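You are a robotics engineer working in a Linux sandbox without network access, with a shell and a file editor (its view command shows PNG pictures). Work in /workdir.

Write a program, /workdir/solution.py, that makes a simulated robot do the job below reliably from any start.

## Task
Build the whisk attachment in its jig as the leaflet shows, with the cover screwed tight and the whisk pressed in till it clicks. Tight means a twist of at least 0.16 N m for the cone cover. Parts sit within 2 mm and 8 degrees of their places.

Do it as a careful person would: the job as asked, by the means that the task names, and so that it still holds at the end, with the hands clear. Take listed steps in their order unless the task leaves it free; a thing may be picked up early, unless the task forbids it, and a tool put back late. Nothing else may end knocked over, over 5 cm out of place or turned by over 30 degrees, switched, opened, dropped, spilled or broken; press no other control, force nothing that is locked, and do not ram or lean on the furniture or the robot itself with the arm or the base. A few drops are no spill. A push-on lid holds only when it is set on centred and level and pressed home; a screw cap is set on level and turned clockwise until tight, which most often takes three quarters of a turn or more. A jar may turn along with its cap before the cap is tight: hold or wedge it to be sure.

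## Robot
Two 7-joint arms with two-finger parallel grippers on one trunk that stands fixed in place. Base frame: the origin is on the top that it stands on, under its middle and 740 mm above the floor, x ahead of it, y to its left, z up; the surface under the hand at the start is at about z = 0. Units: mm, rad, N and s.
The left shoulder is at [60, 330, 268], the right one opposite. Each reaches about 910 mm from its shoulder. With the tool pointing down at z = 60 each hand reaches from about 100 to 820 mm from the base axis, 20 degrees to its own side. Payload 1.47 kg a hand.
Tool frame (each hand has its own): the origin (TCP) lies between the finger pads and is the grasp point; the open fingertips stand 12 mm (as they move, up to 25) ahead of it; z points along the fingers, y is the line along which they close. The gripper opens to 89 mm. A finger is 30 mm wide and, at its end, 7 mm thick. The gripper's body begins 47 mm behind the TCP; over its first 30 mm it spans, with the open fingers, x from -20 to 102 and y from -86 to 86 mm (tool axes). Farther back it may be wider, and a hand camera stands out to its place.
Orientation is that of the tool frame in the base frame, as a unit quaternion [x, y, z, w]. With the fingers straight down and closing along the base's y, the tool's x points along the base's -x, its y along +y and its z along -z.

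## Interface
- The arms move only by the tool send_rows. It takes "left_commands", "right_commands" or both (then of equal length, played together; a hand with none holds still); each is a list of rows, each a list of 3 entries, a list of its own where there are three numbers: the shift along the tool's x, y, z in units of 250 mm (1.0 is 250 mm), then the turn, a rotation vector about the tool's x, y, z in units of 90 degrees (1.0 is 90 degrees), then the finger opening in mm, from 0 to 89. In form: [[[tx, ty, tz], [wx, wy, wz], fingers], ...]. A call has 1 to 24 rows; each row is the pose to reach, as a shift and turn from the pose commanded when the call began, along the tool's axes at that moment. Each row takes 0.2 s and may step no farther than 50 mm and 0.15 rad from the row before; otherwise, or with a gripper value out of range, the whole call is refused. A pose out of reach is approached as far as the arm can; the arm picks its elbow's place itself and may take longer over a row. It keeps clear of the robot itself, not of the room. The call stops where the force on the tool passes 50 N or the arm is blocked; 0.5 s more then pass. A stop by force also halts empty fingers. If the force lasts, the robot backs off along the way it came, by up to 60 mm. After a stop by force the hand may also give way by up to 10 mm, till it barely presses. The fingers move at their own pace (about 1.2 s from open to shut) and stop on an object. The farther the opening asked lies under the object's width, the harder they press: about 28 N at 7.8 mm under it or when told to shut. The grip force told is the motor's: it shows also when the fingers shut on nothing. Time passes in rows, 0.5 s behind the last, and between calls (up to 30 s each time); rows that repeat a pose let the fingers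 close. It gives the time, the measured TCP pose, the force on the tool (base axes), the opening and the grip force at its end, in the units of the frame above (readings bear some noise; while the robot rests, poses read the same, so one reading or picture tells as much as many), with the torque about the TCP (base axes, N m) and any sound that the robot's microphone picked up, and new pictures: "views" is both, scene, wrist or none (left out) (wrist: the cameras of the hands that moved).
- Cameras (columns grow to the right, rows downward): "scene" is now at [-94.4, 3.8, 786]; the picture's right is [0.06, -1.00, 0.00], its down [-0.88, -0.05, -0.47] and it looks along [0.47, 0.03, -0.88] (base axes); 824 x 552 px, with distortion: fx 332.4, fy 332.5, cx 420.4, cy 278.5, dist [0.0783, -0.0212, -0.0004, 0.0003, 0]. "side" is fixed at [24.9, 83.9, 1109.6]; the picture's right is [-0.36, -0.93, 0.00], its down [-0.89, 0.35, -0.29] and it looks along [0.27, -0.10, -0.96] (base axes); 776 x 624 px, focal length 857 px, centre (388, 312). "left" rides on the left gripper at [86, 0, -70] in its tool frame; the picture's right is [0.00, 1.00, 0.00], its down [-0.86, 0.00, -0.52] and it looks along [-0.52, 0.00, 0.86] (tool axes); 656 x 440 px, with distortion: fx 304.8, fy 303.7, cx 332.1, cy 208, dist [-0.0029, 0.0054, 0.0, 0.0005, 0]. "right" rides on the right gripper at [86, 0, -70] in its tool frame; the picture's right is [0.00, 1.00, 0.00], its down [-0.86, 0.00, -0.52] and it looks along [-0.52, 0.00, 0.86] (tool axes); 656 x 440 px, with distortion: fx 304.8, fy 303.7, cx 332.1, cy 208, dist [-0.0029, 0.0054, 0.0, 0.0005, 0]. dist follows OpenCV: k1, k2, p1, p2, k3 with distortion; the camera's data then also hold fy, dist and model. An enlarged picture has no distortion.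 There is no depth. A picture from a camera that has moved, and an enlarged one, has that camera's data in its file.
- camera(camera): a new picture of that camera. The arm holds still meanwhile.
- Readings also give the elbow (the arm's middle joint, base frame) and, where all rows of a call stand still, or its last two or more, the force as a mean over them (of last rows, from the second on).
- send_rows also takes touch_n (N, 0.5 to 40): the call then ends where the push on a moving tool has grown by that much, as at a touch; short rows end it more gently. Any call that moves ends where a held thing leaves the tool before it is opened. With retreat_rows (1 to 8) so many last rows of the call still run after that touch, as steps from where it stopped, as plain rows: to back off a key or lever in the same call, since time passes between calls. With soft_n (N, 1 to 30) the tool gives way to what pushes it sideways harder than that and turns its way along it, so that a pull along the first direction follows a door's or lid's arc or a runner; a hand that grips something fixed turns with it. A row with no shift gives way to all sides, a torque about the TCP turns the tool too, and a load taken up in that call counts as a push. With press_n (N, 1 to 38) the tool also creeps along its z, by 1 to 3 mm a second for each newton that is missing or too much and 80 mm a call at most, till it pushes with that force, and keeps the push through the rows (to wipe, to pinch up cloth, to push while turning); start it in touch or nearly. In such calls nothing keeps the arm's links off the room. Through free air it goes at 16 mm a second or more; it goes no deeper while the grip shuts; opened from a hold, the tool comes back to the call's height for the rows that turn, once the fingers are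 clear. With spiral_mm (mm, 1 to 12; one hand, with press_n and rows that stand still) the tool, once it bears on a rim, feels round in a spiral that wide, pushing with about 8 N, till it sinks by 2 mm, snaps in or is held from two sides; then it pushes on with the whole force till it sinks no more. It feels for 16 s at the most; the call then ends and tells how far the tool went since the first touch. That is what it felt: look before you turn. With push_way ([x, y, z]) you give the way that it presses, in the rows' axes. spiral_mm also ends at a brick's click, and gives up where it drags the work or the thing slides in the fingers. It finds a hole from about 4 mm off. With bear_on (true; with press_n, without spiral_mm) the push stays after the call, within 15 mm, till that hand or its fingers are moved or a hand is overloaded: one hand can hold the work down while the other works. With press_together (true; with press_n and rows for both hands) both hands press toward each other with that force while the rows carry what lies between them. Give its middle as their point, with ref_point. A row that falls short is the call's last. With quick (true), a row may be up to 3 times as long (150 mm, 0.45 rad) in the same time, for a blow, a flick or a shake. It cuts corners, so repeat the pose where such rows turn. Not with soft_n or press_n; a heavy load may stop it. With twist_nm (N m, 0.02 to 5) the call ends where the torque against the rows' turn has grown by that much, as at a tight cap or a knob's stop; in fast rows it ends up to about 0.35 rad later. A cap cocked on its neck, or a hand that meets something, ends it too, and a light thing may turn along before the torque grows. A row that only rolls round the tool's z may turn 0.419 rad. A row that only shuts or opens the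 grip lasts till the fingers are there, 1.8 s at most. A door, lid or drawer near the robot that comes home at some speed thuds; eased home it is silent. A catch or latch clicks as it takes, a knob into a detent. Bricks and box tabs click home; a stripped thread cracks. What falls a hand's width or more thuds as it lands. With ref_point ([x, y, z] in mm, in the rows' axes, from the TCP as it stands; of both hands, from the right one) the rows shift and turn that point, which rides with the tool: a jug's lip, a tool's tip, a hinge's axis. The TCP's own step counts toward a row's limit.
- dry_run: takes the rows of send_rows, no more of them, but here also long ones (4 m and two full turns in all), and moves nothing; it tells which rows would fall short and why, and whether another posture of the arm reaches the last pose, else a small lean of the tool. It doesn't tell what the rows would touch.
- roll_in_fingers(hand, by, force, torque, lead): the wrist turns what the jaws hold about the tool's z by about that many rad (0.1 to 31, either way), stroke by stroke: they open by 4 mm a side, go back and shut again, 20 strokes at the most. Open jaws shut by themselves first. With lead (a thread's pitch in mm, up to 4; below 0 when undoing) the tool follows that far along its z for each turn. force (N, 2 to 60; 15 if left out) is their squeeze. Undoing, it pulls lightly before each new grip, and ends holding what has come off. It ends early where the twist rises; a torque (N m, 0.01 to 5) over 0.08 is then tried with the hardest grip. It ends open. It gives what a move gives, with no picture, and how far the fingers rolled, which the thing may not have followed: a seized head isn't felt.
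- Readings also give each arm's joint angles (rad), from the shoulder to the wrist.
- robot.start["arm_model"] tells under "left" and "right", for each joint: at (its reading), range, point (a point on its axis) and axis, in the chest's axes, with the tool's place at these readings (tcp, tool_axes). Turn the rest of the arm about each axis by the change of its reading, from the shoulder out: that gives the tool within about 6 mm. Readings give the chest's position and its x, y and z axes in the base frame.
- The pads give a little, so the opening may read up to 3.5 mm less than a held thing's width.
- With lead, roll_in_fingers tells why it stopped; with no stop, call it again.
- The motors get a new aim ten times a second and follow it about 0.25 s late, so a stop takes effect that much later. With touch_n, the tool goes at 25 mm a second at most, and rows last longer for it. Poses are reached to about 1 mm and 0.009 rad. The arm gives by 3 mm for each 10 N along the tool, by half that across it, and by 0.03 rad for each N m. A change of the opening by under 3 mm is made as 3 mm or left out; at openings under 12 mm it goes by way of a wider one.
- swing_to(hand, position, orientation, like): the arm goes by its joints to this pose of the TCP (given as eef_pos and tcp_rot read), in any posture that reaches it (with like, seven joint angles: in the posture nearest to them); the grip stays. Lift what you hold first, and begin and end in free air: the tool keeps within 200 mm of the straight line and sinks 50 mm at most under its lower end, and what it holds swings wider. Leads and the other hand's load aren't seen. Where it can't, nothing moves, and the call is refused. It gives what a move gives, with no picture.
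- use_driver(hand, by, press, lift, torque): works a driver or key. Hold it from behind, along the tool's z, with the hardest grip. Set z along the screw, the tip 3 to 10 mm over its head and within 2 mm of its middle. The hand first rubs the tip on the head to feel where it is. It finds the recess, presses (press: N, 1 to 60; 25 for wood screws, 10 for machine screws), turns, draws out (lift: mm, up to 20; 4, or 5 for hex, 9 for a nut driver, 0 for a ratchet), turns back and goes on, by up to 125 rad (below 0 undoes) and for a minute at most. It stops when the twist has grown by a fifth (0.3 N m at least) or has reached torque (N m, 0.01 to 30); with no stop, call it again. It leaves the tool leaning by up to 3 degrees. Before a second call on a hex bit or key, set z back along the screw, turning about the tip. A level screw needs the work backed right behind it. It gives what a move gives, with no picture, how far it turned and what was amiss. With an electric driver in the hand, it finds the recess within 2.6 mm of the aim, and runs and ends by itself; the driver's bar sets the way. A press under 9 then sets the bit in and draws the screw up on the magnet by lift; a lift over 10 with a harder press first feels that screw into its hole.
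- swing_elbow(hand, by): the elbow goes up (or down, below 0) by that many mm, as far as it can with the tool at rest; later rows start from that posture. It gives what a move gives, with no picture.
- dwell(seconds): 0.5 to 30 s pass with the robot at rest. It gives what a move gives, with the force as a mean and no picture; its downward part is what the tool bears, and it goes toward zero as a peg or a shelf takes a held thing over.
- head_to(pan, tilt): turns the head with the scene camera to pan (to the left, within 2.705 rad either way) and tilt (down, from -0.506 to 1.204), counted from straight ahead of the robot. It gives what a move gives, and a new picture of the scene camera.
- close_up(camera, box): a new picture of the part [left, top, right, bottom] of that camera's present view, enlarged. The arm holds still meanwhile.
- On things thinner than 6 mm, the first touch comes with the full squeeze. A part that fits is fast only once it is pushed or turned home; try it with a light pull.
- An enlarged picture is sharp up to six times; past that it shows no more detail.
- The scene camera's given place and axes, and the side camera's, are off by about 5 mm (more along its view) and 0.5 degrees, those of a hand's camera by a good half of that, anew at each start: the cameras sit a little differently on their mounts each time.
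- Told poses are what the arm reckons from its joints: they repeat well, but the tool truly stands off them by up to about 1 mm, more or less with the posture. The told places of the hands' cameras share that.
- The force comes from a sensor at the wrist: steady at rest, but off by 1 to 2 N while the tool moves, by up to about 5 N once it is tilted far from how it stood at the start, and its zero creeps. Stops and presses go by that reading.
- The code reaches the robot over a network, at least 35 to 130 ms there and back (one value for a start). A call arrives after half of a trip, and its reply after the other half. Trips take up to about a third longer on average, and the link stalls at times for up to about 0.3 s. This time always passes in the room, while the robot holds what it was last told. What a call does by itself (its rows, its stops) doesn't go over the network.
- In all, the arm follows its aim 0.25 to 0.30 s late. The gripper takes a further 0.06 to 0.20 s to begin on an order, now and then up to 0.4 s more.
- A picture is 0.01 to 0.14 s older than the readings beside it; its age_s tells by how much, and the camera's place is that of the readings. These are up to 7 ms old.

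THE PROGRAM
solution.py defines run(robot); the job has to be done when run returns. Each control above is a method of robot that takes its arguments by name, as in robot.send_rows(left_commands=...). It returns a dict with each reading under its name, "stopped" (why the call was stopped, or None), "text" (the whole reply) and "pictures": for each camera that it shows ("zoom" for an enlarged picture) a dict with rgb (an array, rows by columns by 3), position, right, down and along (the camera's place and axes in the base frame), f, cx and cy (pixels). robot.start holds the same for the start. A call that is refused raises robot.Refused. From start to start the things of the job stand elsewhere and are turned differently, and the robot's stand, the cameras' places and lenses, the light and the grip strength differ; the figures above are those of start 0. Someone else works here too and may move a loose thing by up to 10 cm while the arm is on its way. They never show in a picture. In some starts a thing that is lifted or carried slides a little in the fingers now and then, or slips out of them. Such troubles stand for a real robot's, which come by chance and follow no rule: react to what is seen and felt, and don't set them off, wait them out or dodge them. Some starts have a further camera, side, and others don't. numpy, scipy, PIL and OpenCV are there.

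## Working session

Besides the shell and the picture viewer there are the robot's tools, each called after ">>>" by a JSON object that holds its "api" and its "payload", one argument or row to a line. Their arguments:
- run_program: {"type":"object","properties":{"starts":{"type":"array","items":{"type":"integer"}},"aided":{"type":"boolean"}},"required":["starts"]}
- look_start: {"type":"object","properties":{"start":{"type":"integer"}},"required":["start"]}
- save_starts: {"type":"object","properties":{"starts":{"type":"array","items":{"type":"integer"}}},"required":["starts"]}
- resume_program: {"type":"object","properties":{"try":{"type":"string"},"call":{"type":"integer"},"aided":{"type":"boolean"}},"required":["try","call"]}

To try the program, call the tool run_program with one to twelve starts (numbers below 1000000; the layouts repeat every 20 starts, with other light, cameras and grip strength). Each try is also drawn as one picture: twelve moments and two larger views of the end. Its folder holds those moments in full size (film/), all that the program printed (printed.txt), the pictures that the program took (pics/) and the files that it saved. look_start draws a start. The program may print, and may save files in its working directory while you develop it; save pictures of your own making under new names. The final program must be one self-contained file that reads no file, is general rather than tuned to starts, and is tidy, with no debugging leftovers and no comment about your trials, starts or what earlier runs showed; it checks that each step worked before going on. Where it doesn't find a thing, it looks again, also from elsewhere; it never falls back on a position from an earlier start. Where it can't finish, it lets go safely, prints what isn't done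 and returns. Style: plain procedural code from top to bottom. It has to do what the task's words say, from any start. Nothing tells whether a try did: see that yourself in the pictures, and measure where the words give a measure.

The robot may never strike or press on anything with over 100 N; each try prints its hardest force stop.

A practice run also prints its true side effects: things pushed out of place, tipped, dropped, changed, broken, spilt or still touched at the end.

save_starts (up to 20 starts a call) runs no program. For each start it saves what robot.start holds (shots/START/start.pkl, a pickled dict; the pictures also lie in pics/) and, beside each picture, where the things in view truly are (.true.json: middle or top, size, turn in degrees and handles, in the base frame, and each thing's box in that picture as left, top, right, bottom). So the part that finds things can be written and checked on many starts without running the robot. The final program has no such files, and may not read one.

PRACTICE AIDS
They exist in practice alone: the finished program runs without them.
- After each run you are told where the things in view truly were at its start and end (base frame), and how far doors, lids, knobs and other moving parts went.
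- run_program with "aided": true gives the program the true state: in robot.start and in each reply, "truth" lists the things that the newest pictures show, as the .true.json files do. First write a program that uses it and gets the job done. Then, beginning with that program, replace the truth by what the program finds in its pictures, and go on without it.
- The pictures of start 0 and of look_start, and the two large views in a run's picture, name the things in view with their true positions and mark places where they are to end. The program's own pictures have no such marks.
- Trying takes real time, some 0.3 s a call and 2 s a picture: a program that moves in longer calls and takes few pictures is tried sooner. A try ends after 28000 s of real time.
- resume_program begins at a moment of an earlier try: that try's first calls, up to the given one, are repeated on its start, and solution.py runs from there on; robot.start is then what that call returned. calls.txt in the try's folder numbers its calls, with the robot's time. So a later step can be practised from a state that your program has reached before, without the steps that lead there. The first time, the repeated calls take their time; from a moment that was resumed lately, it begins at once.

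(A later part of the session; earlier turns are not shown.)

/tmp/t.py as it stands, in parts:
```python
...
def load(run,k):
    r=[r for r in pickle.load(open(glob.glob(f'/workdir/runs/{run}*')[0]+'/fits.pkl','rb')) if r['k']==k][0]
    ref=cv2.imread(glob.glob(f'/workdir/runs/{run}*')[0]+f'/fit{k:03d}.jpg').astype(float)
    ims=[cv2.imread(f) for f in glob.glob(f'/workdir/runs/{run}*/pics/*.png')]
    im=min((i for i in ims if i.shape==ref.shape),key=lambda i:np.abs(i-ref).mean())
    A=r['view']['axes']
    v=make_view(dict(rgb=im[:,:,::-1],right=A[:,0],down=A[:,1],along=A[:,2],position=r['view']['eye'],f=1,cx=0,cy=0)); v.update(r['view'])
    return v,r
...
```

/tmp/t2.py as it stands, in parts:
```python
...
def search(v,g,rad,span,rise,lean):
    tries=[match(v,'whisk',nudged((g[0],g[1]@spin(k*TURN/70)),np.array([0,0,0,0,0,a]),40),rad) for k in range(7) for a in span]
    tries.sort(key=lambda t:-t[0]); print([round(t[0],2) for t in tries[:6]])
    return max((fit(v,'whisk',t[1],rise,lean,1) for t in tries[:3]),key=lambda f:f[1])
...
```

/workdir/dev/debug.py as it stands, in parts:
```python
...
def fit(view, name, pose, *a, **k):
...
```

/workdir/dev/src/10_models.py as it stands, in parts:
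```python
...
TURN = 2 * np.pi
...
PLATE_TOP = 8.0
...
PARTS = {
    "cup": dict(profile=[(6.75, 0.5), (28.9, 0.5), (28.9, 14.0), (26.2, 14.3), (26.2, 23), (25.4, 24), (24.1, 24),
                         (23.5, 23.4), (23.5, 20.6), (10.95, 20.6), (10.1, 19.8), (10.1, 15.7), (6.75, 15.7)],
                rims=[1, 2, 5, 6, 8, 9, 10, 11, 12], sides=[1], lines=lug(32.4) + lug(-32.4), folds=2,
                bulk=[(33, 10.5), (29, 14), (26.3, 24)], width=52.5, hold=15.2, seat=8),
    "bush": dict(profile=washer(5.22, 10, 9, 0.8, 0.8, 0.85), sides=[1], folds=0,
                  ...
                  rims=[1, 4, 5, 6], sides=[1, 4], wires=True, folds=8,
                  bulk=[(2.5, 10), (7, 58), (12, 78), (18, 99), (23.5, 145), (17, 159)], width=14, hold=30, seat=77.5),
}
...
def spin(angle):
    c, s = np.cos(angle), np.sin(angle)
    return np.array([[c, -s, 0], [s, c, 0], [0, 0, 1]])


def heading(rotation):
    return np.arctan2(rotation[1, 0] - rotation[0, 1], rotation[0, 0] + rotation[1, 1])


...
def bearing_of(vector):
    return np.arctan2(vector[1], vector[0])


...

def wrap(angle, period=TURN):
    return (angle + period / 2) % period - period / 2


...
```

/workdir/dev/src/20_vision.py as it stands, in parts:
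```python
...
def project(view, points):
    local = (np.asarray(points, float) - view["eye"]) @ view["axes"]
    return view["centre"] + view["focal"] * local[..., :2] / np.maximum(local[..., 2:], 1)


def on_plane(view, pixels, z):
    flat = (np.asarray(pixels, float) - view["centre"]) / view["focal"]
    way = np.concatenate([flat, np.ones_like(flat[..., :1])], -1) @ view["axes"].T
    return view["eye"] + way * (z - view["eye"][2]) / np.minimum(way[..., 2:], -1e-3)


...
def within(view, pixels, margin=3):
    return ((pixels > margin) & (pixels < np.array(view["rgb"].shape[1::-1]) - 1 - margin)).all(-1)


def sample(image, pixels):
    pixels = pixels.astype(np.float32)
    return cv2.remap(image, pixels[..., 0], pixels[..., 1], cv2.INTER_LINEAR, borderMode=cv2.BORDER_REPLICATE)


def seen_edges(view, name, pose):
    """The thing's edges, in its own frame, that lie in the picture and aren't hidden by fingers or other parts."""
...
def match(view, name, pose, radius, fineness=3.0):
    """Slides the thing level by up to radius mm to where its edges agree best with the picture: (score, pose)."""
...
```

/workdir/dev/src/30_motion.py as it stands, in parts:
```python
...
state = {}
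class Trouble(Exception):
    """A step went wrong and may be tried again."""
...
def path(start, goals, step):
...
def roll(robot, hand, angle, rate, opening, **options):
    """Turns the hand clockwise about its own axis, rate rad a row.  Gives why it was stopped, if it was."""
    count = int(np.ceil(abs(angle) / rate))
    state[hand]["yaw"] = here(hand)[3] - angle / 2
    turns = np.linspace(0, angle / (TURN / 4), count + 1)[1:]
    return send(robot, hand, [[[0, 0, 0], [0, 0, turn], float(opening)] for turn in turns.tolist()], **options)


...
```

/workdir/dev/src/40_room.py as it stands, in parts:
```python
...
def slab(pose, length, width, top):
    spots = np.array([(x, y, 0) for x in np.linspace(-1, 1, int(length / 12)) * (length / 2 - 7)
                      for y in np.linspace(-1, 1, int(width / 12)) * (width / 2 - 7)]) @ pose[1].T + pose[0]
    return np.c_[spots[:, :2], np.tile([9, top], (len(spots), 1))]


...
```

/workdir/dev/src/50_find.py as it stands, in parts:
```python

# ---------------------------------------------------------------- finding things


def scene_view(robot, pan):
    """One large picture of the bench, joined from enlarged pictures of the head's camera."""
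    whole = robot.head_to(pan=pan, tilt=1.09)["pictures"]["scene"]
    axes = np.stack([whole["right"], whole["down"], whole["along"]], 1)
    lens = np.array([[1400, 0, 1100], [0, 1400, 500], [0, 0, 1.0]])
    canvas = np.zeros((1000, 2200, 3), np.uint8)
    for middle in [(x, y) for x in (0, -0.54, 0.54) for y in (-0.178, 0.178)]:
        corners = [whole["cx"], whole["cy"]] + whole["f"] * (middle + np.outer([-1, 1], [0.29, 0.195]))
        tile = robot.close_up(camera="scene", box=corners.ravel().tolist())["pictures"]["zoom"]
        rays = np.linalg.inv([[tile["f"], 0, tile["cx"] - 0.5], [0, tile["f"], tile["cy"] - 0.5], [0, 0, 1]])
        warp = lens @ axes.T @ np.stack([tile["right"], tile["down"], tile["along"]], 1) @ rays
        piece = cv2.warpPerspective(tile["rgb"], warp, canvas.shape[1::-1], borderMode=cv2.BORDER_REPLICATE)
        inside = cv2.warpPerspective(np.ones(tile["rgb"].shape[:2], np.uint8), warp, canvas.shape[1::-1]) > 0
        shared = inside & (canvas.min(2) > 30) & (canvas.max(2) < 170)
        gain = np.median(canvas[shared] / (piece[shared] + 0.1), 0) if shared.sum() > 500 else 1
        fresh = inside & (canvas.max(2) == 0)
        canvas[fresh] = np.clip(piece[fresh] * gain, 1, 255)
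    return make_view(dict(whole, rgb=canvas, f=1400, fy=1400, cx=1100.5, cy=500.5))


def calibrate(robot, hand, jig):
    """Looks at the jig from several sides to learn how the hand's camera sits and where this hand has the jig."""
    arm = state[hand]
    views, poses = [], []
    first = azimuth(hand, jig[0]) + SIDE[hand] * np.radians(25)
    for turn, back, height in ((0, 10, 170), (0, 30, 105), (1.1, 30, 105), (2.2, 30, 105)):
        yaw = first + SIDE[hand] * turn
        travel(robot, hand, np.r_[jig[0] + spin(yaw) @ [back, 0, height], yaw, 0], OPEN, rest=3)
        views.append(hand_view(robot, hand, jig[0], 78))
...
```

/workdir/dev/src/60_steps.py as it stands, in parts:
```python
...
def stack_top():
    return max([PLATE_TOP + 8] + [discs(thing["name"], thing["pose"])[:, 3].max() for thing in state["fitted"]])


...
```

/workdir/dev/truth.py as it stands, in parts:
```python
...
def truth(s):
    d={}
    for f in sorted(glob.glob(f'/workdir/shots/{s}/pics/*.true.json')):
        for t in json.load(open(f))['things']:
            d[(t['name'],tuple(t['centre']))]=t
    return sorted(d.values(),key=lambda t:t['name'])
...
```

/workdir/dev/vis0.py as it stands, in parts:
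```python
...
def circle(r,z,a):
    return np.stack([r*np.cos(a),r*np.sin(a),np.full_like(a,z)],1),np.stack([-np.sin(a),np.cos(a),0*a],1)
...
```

```bash
cd /workdir && export OMP_NUM_THREADS=1 && cat > dev/sv.py <<'E'
import pickle,glob,re,sys,time,os
sys.path.insert(0,'/workdir/dev'); from truth import truth
exec(''.join(open(f).read() for f in sorted(glob.glob('/workdir/dev/src/*.py'))))
NAMES = {'gearbox cup': 'cup', 'wide bush': 'bush', 'sun pinion': 'sun pinion', 'planet carrier': 'carrier', 'planet gear': 'planet', 'ring gear': 'ring gear', 'output spindle': 'spindle', 'spacer': 'spacer', 'spindle bearing': 'bearing', 'cone cover': 'cover', 'splash seal': 'seal', 'balloon whisk': 'whisk'}
def loadv(f):
    v=pickle.load(open(f,'rb')); v.pop('fields',None); v['image']=cv2.GaussianBlur(16*np.sqrt(v['rgb'].astype(np.float32)+4),(0,0),1.0); return v
def scenes(pat='026*'):
    for f in sorted(glob.glob(f'/workdir/runs/{pat}/scene.pkl')):
        yield int(re.search(r'start(\d+)',f).group(1)),loadv(f)
E
python - <<'E'
p='/workdir/dev/src/50_find.py'; s=open(p).read()
s=s.replace('''def calibrate(''','''def bench_map(view):
    """The picture laid flat on the bench, a millimetre to the pixel, as the log of each colour over the bench's.
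    Rows count x and columns y from MAP_CORNER; what the picture doesn't show is black."""
    x, y = np.mgrid[:840, :1400] + MAP_CORNER[:, None, None]
    pixels = project(view, np.dstack([x, y, np.full(x.shape, 3.0)]))
    shown = within(view, pixels)
    flat = np.log(sample(cv2.blur(view["rgb"], (2, 2)), pixels + 0.5).astype(np.float32) + 6)
    view["bench"] = np.median(flat[shown & (x > 80) & (x < 560) & (np.abs(y) < 420)], 0)
    return (flat - view["bench"]) * shown[..., None]


def best_rectangle(mask, depth, width, turns):
    """The level pose at which a rectangle is most filled by the mask while the band round it is most empty."""
    small, found = cv2.resize(mask, None, fx=0.25, fy=0.25, interpolation=cv2.INTER_AREA), []
    x, y = 4.0 * np.mgrid[-70:71, -70:71]
    for turn in turns:
        beyond = np.maximum(np.abs(x * np.cos(turn) + y * np.sin(turn)) - depth / 2,
                            np.abs(y * np.cos(turn) - x * np.sin(turn)) - width / 2)
        inner, band = beyond < 0, (beyond >= 0) & (beyond < 20)
        scores = cv2.filter2D(small, -1, inner / inner.sum() - band / band.sum(), borderType=cv2.BORDER_CONSTANT)
        _, score, _, (column, row) = cv2.minMaxLoc(scores)
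        found.append((score, (np.r_[MAP_CORNER + 4 * np.array([row, column]) + 1.5, 0], spin(turn))))
    return max(found, key=lambda best: best[0])


def calibrate(''')
s=s.replace('''def scene_view(''','''MAP_CORNER = np.array([-40.0, -700.0])


def scene_view(''',1).replace("finding things\n\n\nMAP","finding things\n\nMAP")
open(p,'w').write(s)
E
cat > /tmp/t3.py <<'E'
import sys; sys.path.insert(0,'/workdir/dev'); from sv import *
out=[]
for S,v in scenes('02[56]*'):
    t0=time.time(); m=bench_map(v); T={t['name']:t for t in truth(S%20)}
    lum=m.mean(2); white=np.clip((lum-.22)/.15,0,1)*(np.ptp(m,axis=2)<.3)
    g=lambda c: m[int(c[0]+40),int(c[1]+700)].round(2)
    w=white.copy(); w[:340]=0
    s,p=best_rectangle(w,150,440,np.radians(np.arange(-60,61,3)))
    lf=T['leaflet']; R=spin(np.radians(lf['yaw']+90)); 
    print(S,v['bench'].round(2),'leaf',round(s,2),((p[0]-lf['centre'])@R).round()[:2],round(np.degrees(heading(p[1])))-lf['yaw']-90,'holder',g(T['whisk holder']['centre']),round(time.time()-t0,1))
    out.append(np.uint8(np.dstack([white,np.clip(m[...,2]-m[...,0],0,1),np.clip(-lum,0,1)])[::-3,::-3]*255))
while len(out)%3: out.append(out[0]*0)
cv2.imwrite('/workdir/tmp/m.jpg',np.vstack([np.hstack(out[k:k+3]) for k in range(0,len(out),3)]))
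E
python /tmp/t3.py
```

```text
20 [4.81 4.81 4.81] leaf 0.57 [-25.   2.] -1.0 holder [0.75 0.75 0.74] 0.5
25 [4.76 4.74 4.74] leaf 0.47 [76. 20.] -49.0 holder [0.78 0.8  0.79] 0.4
37 [4.74 4.74 4.8 ] leaf 0.42 [ 66. -48.] 0.0 holder [0.75 0.73 0.68] 0.4
23 [4.65 4.62 4.62] leaf 0.42 [132.  55.] -2.0 holder [0.83 0.8  0.75] 0.4
24 [4.78 4.83 4.9 ] leaf 0.43 [-30.  26.] 0.0 holder [0.76 0.72 0.66] 0.4
27 [4.56 4.53 4.49] leaf 0.42 [128. -38.] -3.0 holder [0.79 0.76 0.72] 0.4
28 [4.8  4.81 4.85] leaf 0.43 [-36.  50.] 0.0 holder [0.74 0.72 0.69] 0.4
29 [4.64 4.56 4.55] leaf 0.47 [119.  97.] -104.0 holder [0.9  0.89 0.85] 0.4
32 [4.82 4.82 4.81] leaf 0.42 [-48.  32.] 0.0 holder [0.69 0.69 0.69] 0.4
33 [4.77 4.83 4.93] leaf 0.4 [-61.  54.] 1.0 holder [0.79 0.73 0.63] 0.4
36 [4.66 4.66 4.64] leaf 0.45 [128. -20.] -3.0 holder [0.84 0.8  0.76] 0.4
```

View /workdir/tmp/m.jpg

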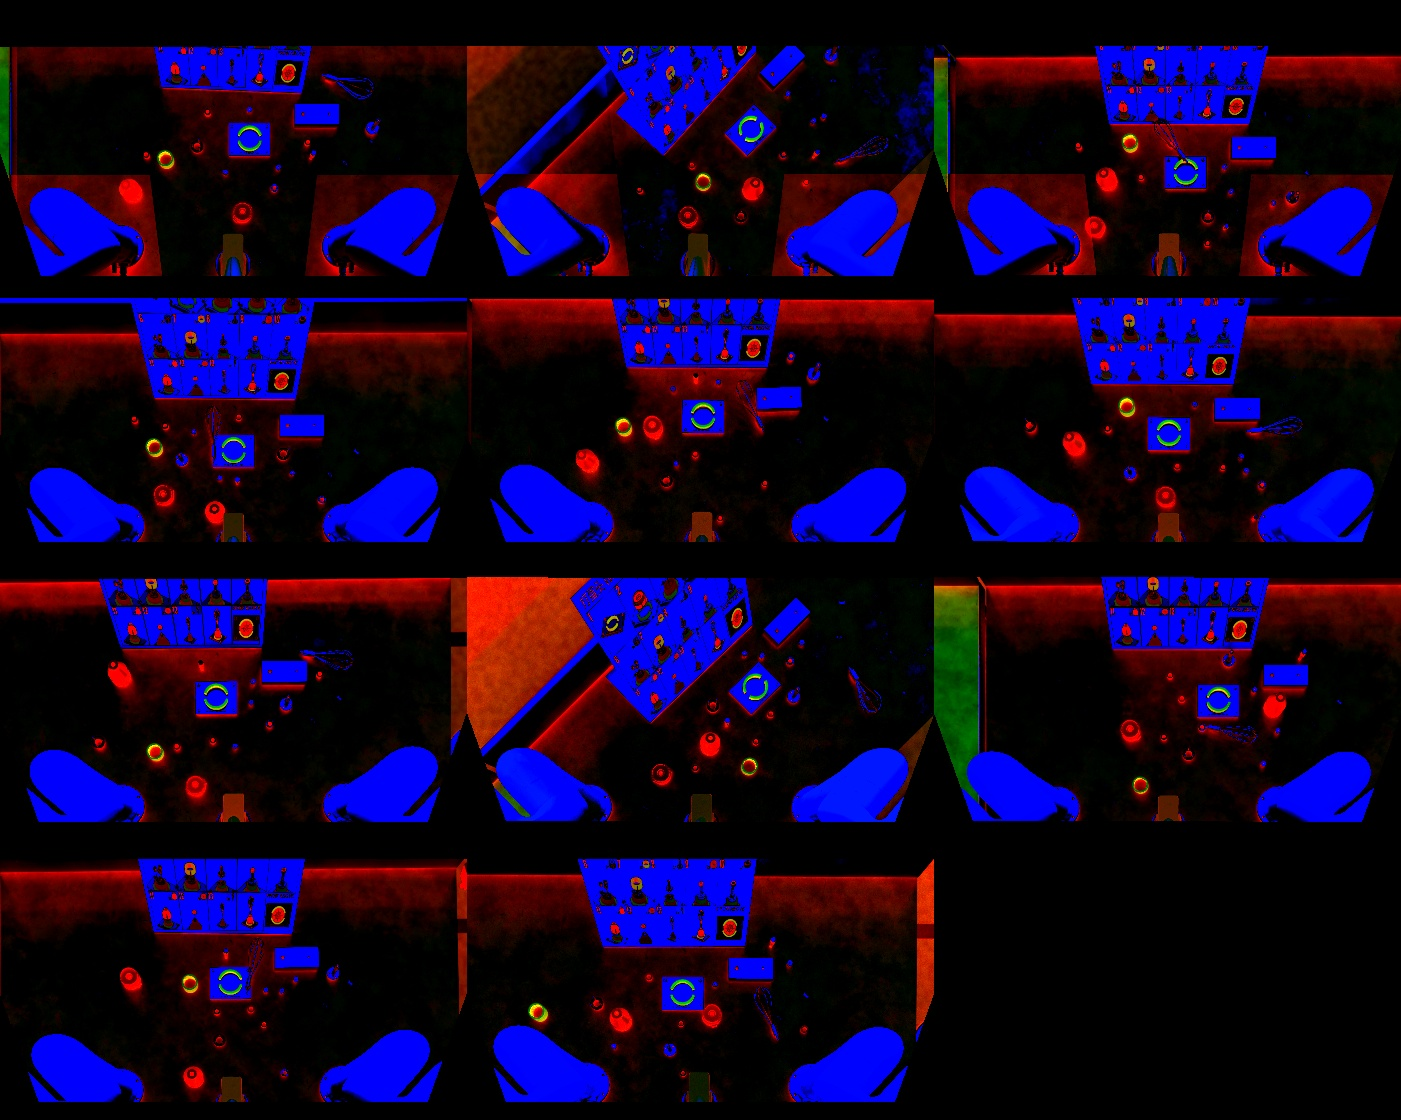

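```bash
cd /workdir && export OMP_NUM_THREADS=1 && python - <<'E'
p='/workdir/dev/src/10_models.py'; s=open(p).read()
s=s.replace('''def wrap(''','''def resting(name, spot, turn, slant):
    """The pose of a part that rests on the bench with its middle over spot and its axis slant rad over level."""
    part = PARTS[name]
    rotation = spin(turn) @ Rotation.from_rotvec([0, TURN / 4 - slant, 0]).as_matrix()
    tops = [top for _, top in part["bulk"]]
    lowest = min(z * np.sin(slant) - radius * np.cos(slant)
                 for (radius, top), bottom in zip(part["bulk"], [0] + tops) for z in (bottom, top))
    return np.r_[spot[:2] - part["height"] / 2 * rotation[:2, 2], part.get("rest", -lowest)], rotation


def wrap(''',1)
s=s.replace("width=14, hold=30, seat=77.5)","width=14, hold=30, seat=77.5, slant=0.125, rest=5.5)")
open(p,'w').write(s)
p='/workdir/dev/src/50_find.py'; s=open(p).read()
s=s.replace('''def calibrate(''','''def whiteness(flat):
    return np.clip((flat.mean(2) - 0.22) / 0.15, 0, 1) * (np.ptp(flat, axis=2) < 0.3)


def map_cells(points):
    return np.int32(np.round(np.asarray(points)[:, :2] - MAP_CORNER))[:, ::-1]


def cover_up(mask, view, pose, depth, width, height):
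    """Blanks the place in the map that a box standing at the pose takes up."""
    corners = np.array([(x * depth / 2, y * width / 2, z) for x in (-1, 1) for y in (-1, 1) for z in (0, height)])
    corners = on_plane(view, project(view, corners @ pose[1].T + np.r_[pose[0][:2], 0]), 3)
    cv2.fillConvexPoly(mask, cv2.convexHull(map_cells(corners)), 0)


def find_jig(view, flat):
    blue = np.clip((flat[..., 2] - flat[..., 0] - 0.4) / 0.2, 0, 1)
    near_blue = cv2.dilate(cv2.blur(blue, (9, 9)), np.ones((91, 91)))
    _, pose = best_rectangle(np.maximum(whiteness(flat), blue) * near_blue, 99, 125, np.radians(np.r_[-87:91:3]))
    tries = [match(view, "jig", (pose[0] + [-3, 0, PLATE_TOP], pose[1] @ spin(turn)), 12)
             for turn in np.linspace(-0.07, 0.07, 7)]
    pose, share = fit(view, "jig", max(tries, key=lambda found: found[0])[1])
    if share < 0.4:
        raise Trouble("the jig isn't in sight")
    return pose


def find_furniture(view, flat):
    """The discs that stand for the whisk holder and the leaflet, and the part of the map that may show parts."""
    white, free, blocks = whiteness(flat), np.ones(flat.shape[:2], np.uint8), [np.zeros((0, 4))]
    cover_up(free, view, state["jig"], 101, 129, PLATE_TOP)
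    cover_up(free, view, state["jig"], 62, 62, stack_top())
    score, holder = best_rectangle(white * free, 68, 132, np.radians(np.r_[-87:91:3]))
    if score > 0.6:
        holder = (on_plane(view, project(view, holder[0]), 6) * [1, 1, 0], holder[1])
        blocks.append(slab(holder, 64, 134, 17))
        cover_up(free, view, holder, 68, 138, 16)
    solid = cv2.morphologyEx(np.uint8(white * free > 0.5), cv2.MORPH_CLOSE, np.ones((7, 7)))
    outlines, _ = cv2.findContours(solid, cv2.RETR_EXTERNAL, cv2.CHAIN_APPROX_SIMPLE)
    cv2.drawContours(solid, outlines, -1, 1, -1)
    solid = cv2.morphologyEx(solid, cv2.MORPH_OPEN, cv2.getStructuringElement(cv2.MORPH_ELLIPSE, (31, 31)))
    for outline in cv2.findContours(solid, cv2.RETR_EXTERNAL, cv2.CHAIN_APPROX_SIMPLE)[0]:
        if cv2.contourArea(outline) > 20000:
            cv2.drawContours(free, [outline], -1, 0, -1)
            cv2.drawContours(free, [outline], -1, 0, 9)
            if outline[:, 0, 1].max() + MAP_CORNER[0] > 500:
                blocks.append(leaflet_discs(view, outline))
    free[:int(108 - MAP_CORNER[0]), int(-36 - MAP_CORNER[1]):int(36 - MAP_CORNER[1])] = 0
    return np.vstack(blocks), free


def leaflet_discs(view, outline):
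    """The leaflet leans back from its foot: the side of its outline that faces the camera most."""
    corners = cv2.approxPolyDP(cv2.convexHull(outline), 12, True)[:, 0, ::-1] + MAP_CORNER
    sides = [(a, b, (view["eye"][:2] - (a + b) / 2)) for a, b in zip(corners, np.roll(corners, 1, 0))]
    a, b, _ = max(sides, key=lambda side: np.cross(np.r_[side[1] - side[0], 0], np.r_[side[2], 0])[2])
    turn = spin(bearing_of(b - a) - TURN / 4)
    spots = np.array([(x, y, 0) for x in range(7, 200, 12) for y in np.linspace(-212, 212, 36)])
    return np.c_[(spots @ turn.T)[:, :2] + (a + b) / 2, np.full(len(spots), 9), np.minimum(2 * spots[:, 0] + 10, 270)]


def blots(flat, free):
    """(middle, half its extent) of each patch of the map that stands out from the bench."""
    ground = np.uint8(np.clip(cv2.resize(flat, None, fx=0.25, fy=0.25) * free[::4, ::4, None] * 100 + 128, 0, 255))
    ground = cv2.resize(cv2.medianBlur(ground, 31), flat.shape[1::-1]) / 100 - 1.28
    odd = flat - ground
    odd = np.maximum(np.abs(odd.mean(2)) / 0.27, np.ptp(odd, axis=2) / 0.25) * free > 1
    odd = cv2.morphologyEx(np.uint8(odd), cv2.MORPH_CLOSE, cv2.getStructuringElement(cv2.MORPH_ELLIPSE, (9, 9)))
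    found = []
    for outline in cv2.findContours(odd, cv2.RETR_EXTERNAL, cv2.CHAIN_APPROX_SIMPLE)[0]:
        middle, half = cv2.minEnclosingCircle(outline)
        middle = MAP_CORNER + middle[::-1]
        if cv2.contourArea(outline) > 40 and half < 130 and middle[0] > 15:
            found.append((np.r_[middle, 3], half))
    return found


def colour_of(view, name, pose):
    """Brightness, redness and blueness against the bench of what stands out most where the thing would be."""
    points = seen_edges(view, name, pose)[:, :3] @ pose[1].T + pose[0]
    if len(points) < 3:
        return np.zeros(3)
    hull = cv2.convexHull(np.int32(np.round(project(view, points))))
    left, top, width, height = cv2.boundingRect(hull)
    inside = cv2.fillConvexPoly(np.zeros((height, width), np.uint8), hull - [left, top], 1) > 0
    shades = np.log(view["rgb"][top:top + height, left:left + width][inside] + 6.0) - view["bench"]
    shades = np.stack([shades.mean(1), shades[:, 0] - shades[:, 1], shades[:, 2] - shades[:, 1]], 1)
    return np.r_[np.percentile(shades[:, 0], 75), shades[:, 1:].mean(0)]


def calibrate(''')
open(p,'w').write(s)
E
cat > /tmp/t3.py <<'E'
import sys; sys.path.insert(0,'/workdir/dev'); from sv import *
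import collections
out=[]; C=collections.defaultdict(list)
for S,v in scenes('026*'):
    t0=time.time(); m=bench_map(v); T={t['name']:t for t in truth(S%20)}
    state.update(fitted=[],loose=[]); state['jig']=find_jig(v,m); F,free=find_furniture(v,m); B=blots(m,free)
    lf=T['leaflet']; R=spin(np.radians(lf['yaw']+90)); l=(np.c_[F[F[:,3]!=17][:,:2],np.zeros((F[:,3]!=17).sum())]-lf['centre'])@R
    print(S,'jig',state['jig'][0].round(),round(np.degrees(heading(state['jig'][1])),1),'holder',(F[F[:,3]==17][:,:2].mean(0)-T['whisk holder']['centre'][:2]).round(),'leaf',l.min(0)[:2].round(),l.max(0)[:2].round(),len(B),round(time.time()-t0,1))
    im=np.uint8(np.clip(np.exp(m)*110,0,255))[:,:,::-1]*(1+free[...,None])//2 if 0 else np.uint8(np.clip(np.exp(m)*110,0,255)*(1+free[...,None])/2)[:,:,::-1].copy()
    for c,h in B: cv2.circle(im,tuple(map_cells([c])[0].tolist()),int(h+3),(0,255,255),2)
    out.append(cv2.resize(im[::-1,::-1][100:,100:-100],None,fx=.45,fy=.45,interpolation=cv2.INTER_AREA))
    for t in truth(S%20):
        if t['name'] in NAMES and t['name']!='balloon whisk':
            n=NAMES[t['name']]; g=(np.r_[t['centre'][:2],0.],spin(np.radians(t['yaw'])))
            s,p=match(v,n,g,14); C[n].append(np.r_[s,colour_of(v,n,p),np.linalg.norm(p[0]-g[0])])
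for n,c in C.items(): c=np.array(c); print(n,c.mean(0).round(2),c.std(0).round(2),c.min(0).round(2),c.max(0).round(2))
while len(out)%3: out.append(out[0]*0)
cv2.imwrite('/workdir/tmp/m.jpg',np.vstack([np.hstack(out[k:k+3]) for k in range(0,len(out),3)]))
E
python /tmp/t3.py
```

```text
23 jig [285.  -1.   8.] -0.6 holder [ 8. -5.] leaf [ 209. -199.] [411. 230.] 31 1.2
24 jig [388.  -8.   8.] -0.3 holder [ 10. -11.] leaf [ 117. -215.] [316. 213.] 27 1.1
27 jig [336.  -4.   8.] 1.0 holder [14. -9.] leaf [ 172. -194.] [367. 231.] 23 1.1
28 jig [384.  51.   8.] -0.0 holder [11.  1.] leaf [ 125. -188.] [317. 236.] 28 1.1
29 jig [ 414. -163.    8.] 45.5 holder [ 11. -13.] leaf [  39. -424.] [472.  14.] 24 1.1
32 jig [ 376. -151.    8.] 0.1 holder [-1. -6.] leaf [ 110. -317.] [314. 113.] 20 1.1
33 jig [369.   9.   8.] 0.6 holder [-9. 11.] leaf [ 106. -188.] [313. 243.] 21 1.1
36 jig [338.  53.   8.] 0.8 holder [10.  1.] leaf [ 183. -193.] [377. 231.] 24 1.1
cover [ 0.81 -0.81  0.02  0.02  6.77] [0.05 0.07 0.01 0.01 2.83] [ 0.71 -0.91  0.01 -0.    3.85] [ 0.9  -0.74  0.03  0.03 10.85]
cup [ 0.7  -0.42  0.04  0.    6.61] [0.04 0.13 0.01 0.01 4.5 ] [ 0.66 -0.56  0.02 -0.01  1.7 ] [ 0.77 -0.13  0.05  0.02 16.33]
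spindle [ 0.73  0.64  0.03 -0.02  8.84] [0.02 0.13 0.01 0.01 3.97] [ 0.7   0.32  0.02 -0.04  4.64] [ 7.500e-01  7.900e-01  4.000e-02 -1.000e-02  1.604e+01]
carrier [ 0.45  0.13  0.44 -0.42  8.31] [0.02 0.03 0.03 0.04 2.43] [ 0.4   0.09  0.41 -0.49  4.75] [ 0.48  0.18  0.49 -0.37 11.14]
planet [ 0.14  0.65  0.04 -0.08  7.74] [0.02 0.18 0.01 0.01 3.71] [ 0.11 -0.1   0.01 -0.1   3.16] [ 0.18  0.81  0.06 -0.05 16.59]
ring gear [ 0.38 -0.35 -0.41 -0.03  7.77] [0.02 0.13 0.07 0.01 4.79] [ 0.34 -0.52 -0.54 -0.05  1.77] [ 0.4  -0.05 -0.29 -0.02 16.41]
spacer [ 0.87 -0.05 -0.52 -0.55  7.82] [0.01 0.09 0.03 0.03 1.81] [ 0.85 -0.25 -0.57 -0.59  5.31] [ 0.89  0.05 -0.47 -0.49 11.51]
bearing [ 0.82  0.26  0.14 -0.03  7.27] [0.06 0.18 0.05 0.01 3.33] [ 0.73 -0.17  0.07 -0.04  4.17] [ 9.100e-01  4.300e-01  2.500e-01 -1.000e-02  1.423e+01]
seal [ 0.89 -0.22  0.84 -0.07  7.82] [0.01 0.08 0.03 0.01 3.03] [ 0.87 -0.34  0.77 -0.07  2.99] [ 0.91 -0.07  0.89 -0.05 13.27]
sun pinion [0.46 0.28 0.01 0.   7.82] [0.02 0.21 0.01 0.01 4.34] [ 0.44 -0.07 -0.01 -0.    4.31] [ 0.49  0.57  0.02  0.02 17.37]
bush [ 0.91  0.15  0.32 -0.54  6.71] [0.01 0.11 0.02 0.03 3.1 ] [ 0.89 -0.02  0.3  -0.58  2.76] [ 0.94  0.34  0.35 -0.49 13.52]
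```

View /workdir/tmp/m.jpg

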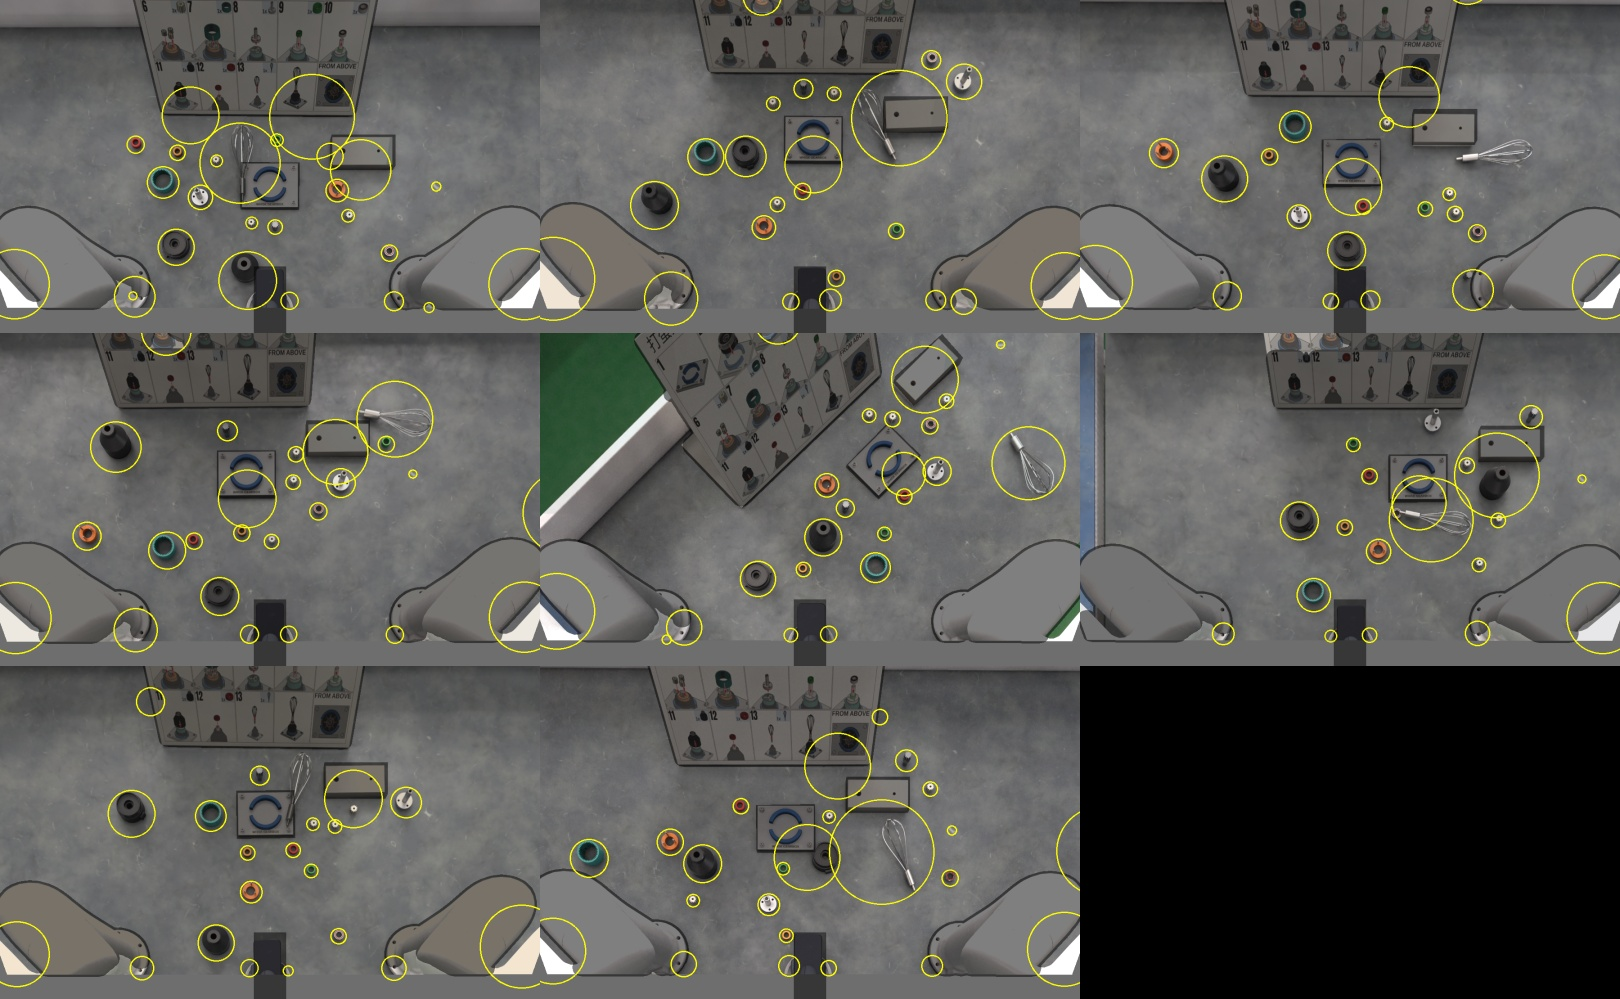

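```bash
cd /workdir && ls dev dev/src runs && wc -l dev/src/*
```

```text
dev:
build.py
cal0.py
cal1.py
debug.py
e1.py
e2.py
e3.py
e4.py
geo.py
kin.py
lg.sh
lib0.py
mock.py
mont.py
overview.py
prof.py
refine.py
refine2.py
replay.py
show.py
src
sv.py
truth.py
vis0.py
wh.py
x1.py
x2.py
x3.py
x4.py
x5.py
x6.py

dev/src:
10_models.py
20_vision.py
30_motion.py
40_room.py
50_find.py
60_steps.py

runs:
003_start0
004_start0
005_start0
006_start0
007_start0
008_start0
009_start0
010_start18
011_start18
012_start18
013_start18
014_start18
015_start18
016_start18
017_start18
018_start18
019_start18
020_start18
021_start18
022_start18
023_start18
024_start18
025_start20
025_start25
025_start37
026_start23
026_start24
026_start27
026_start28
026_start29
026_start32
026_start33
026_start36
  205 dev/src/10_models.py
  172 dev/src/20_vision.py
  128 dev/src/30_motion.py
  138 dev/src/40_room.py
  183 dev/src/50_find.py
  267 dev/src/60_steps.py
 1093 total
```

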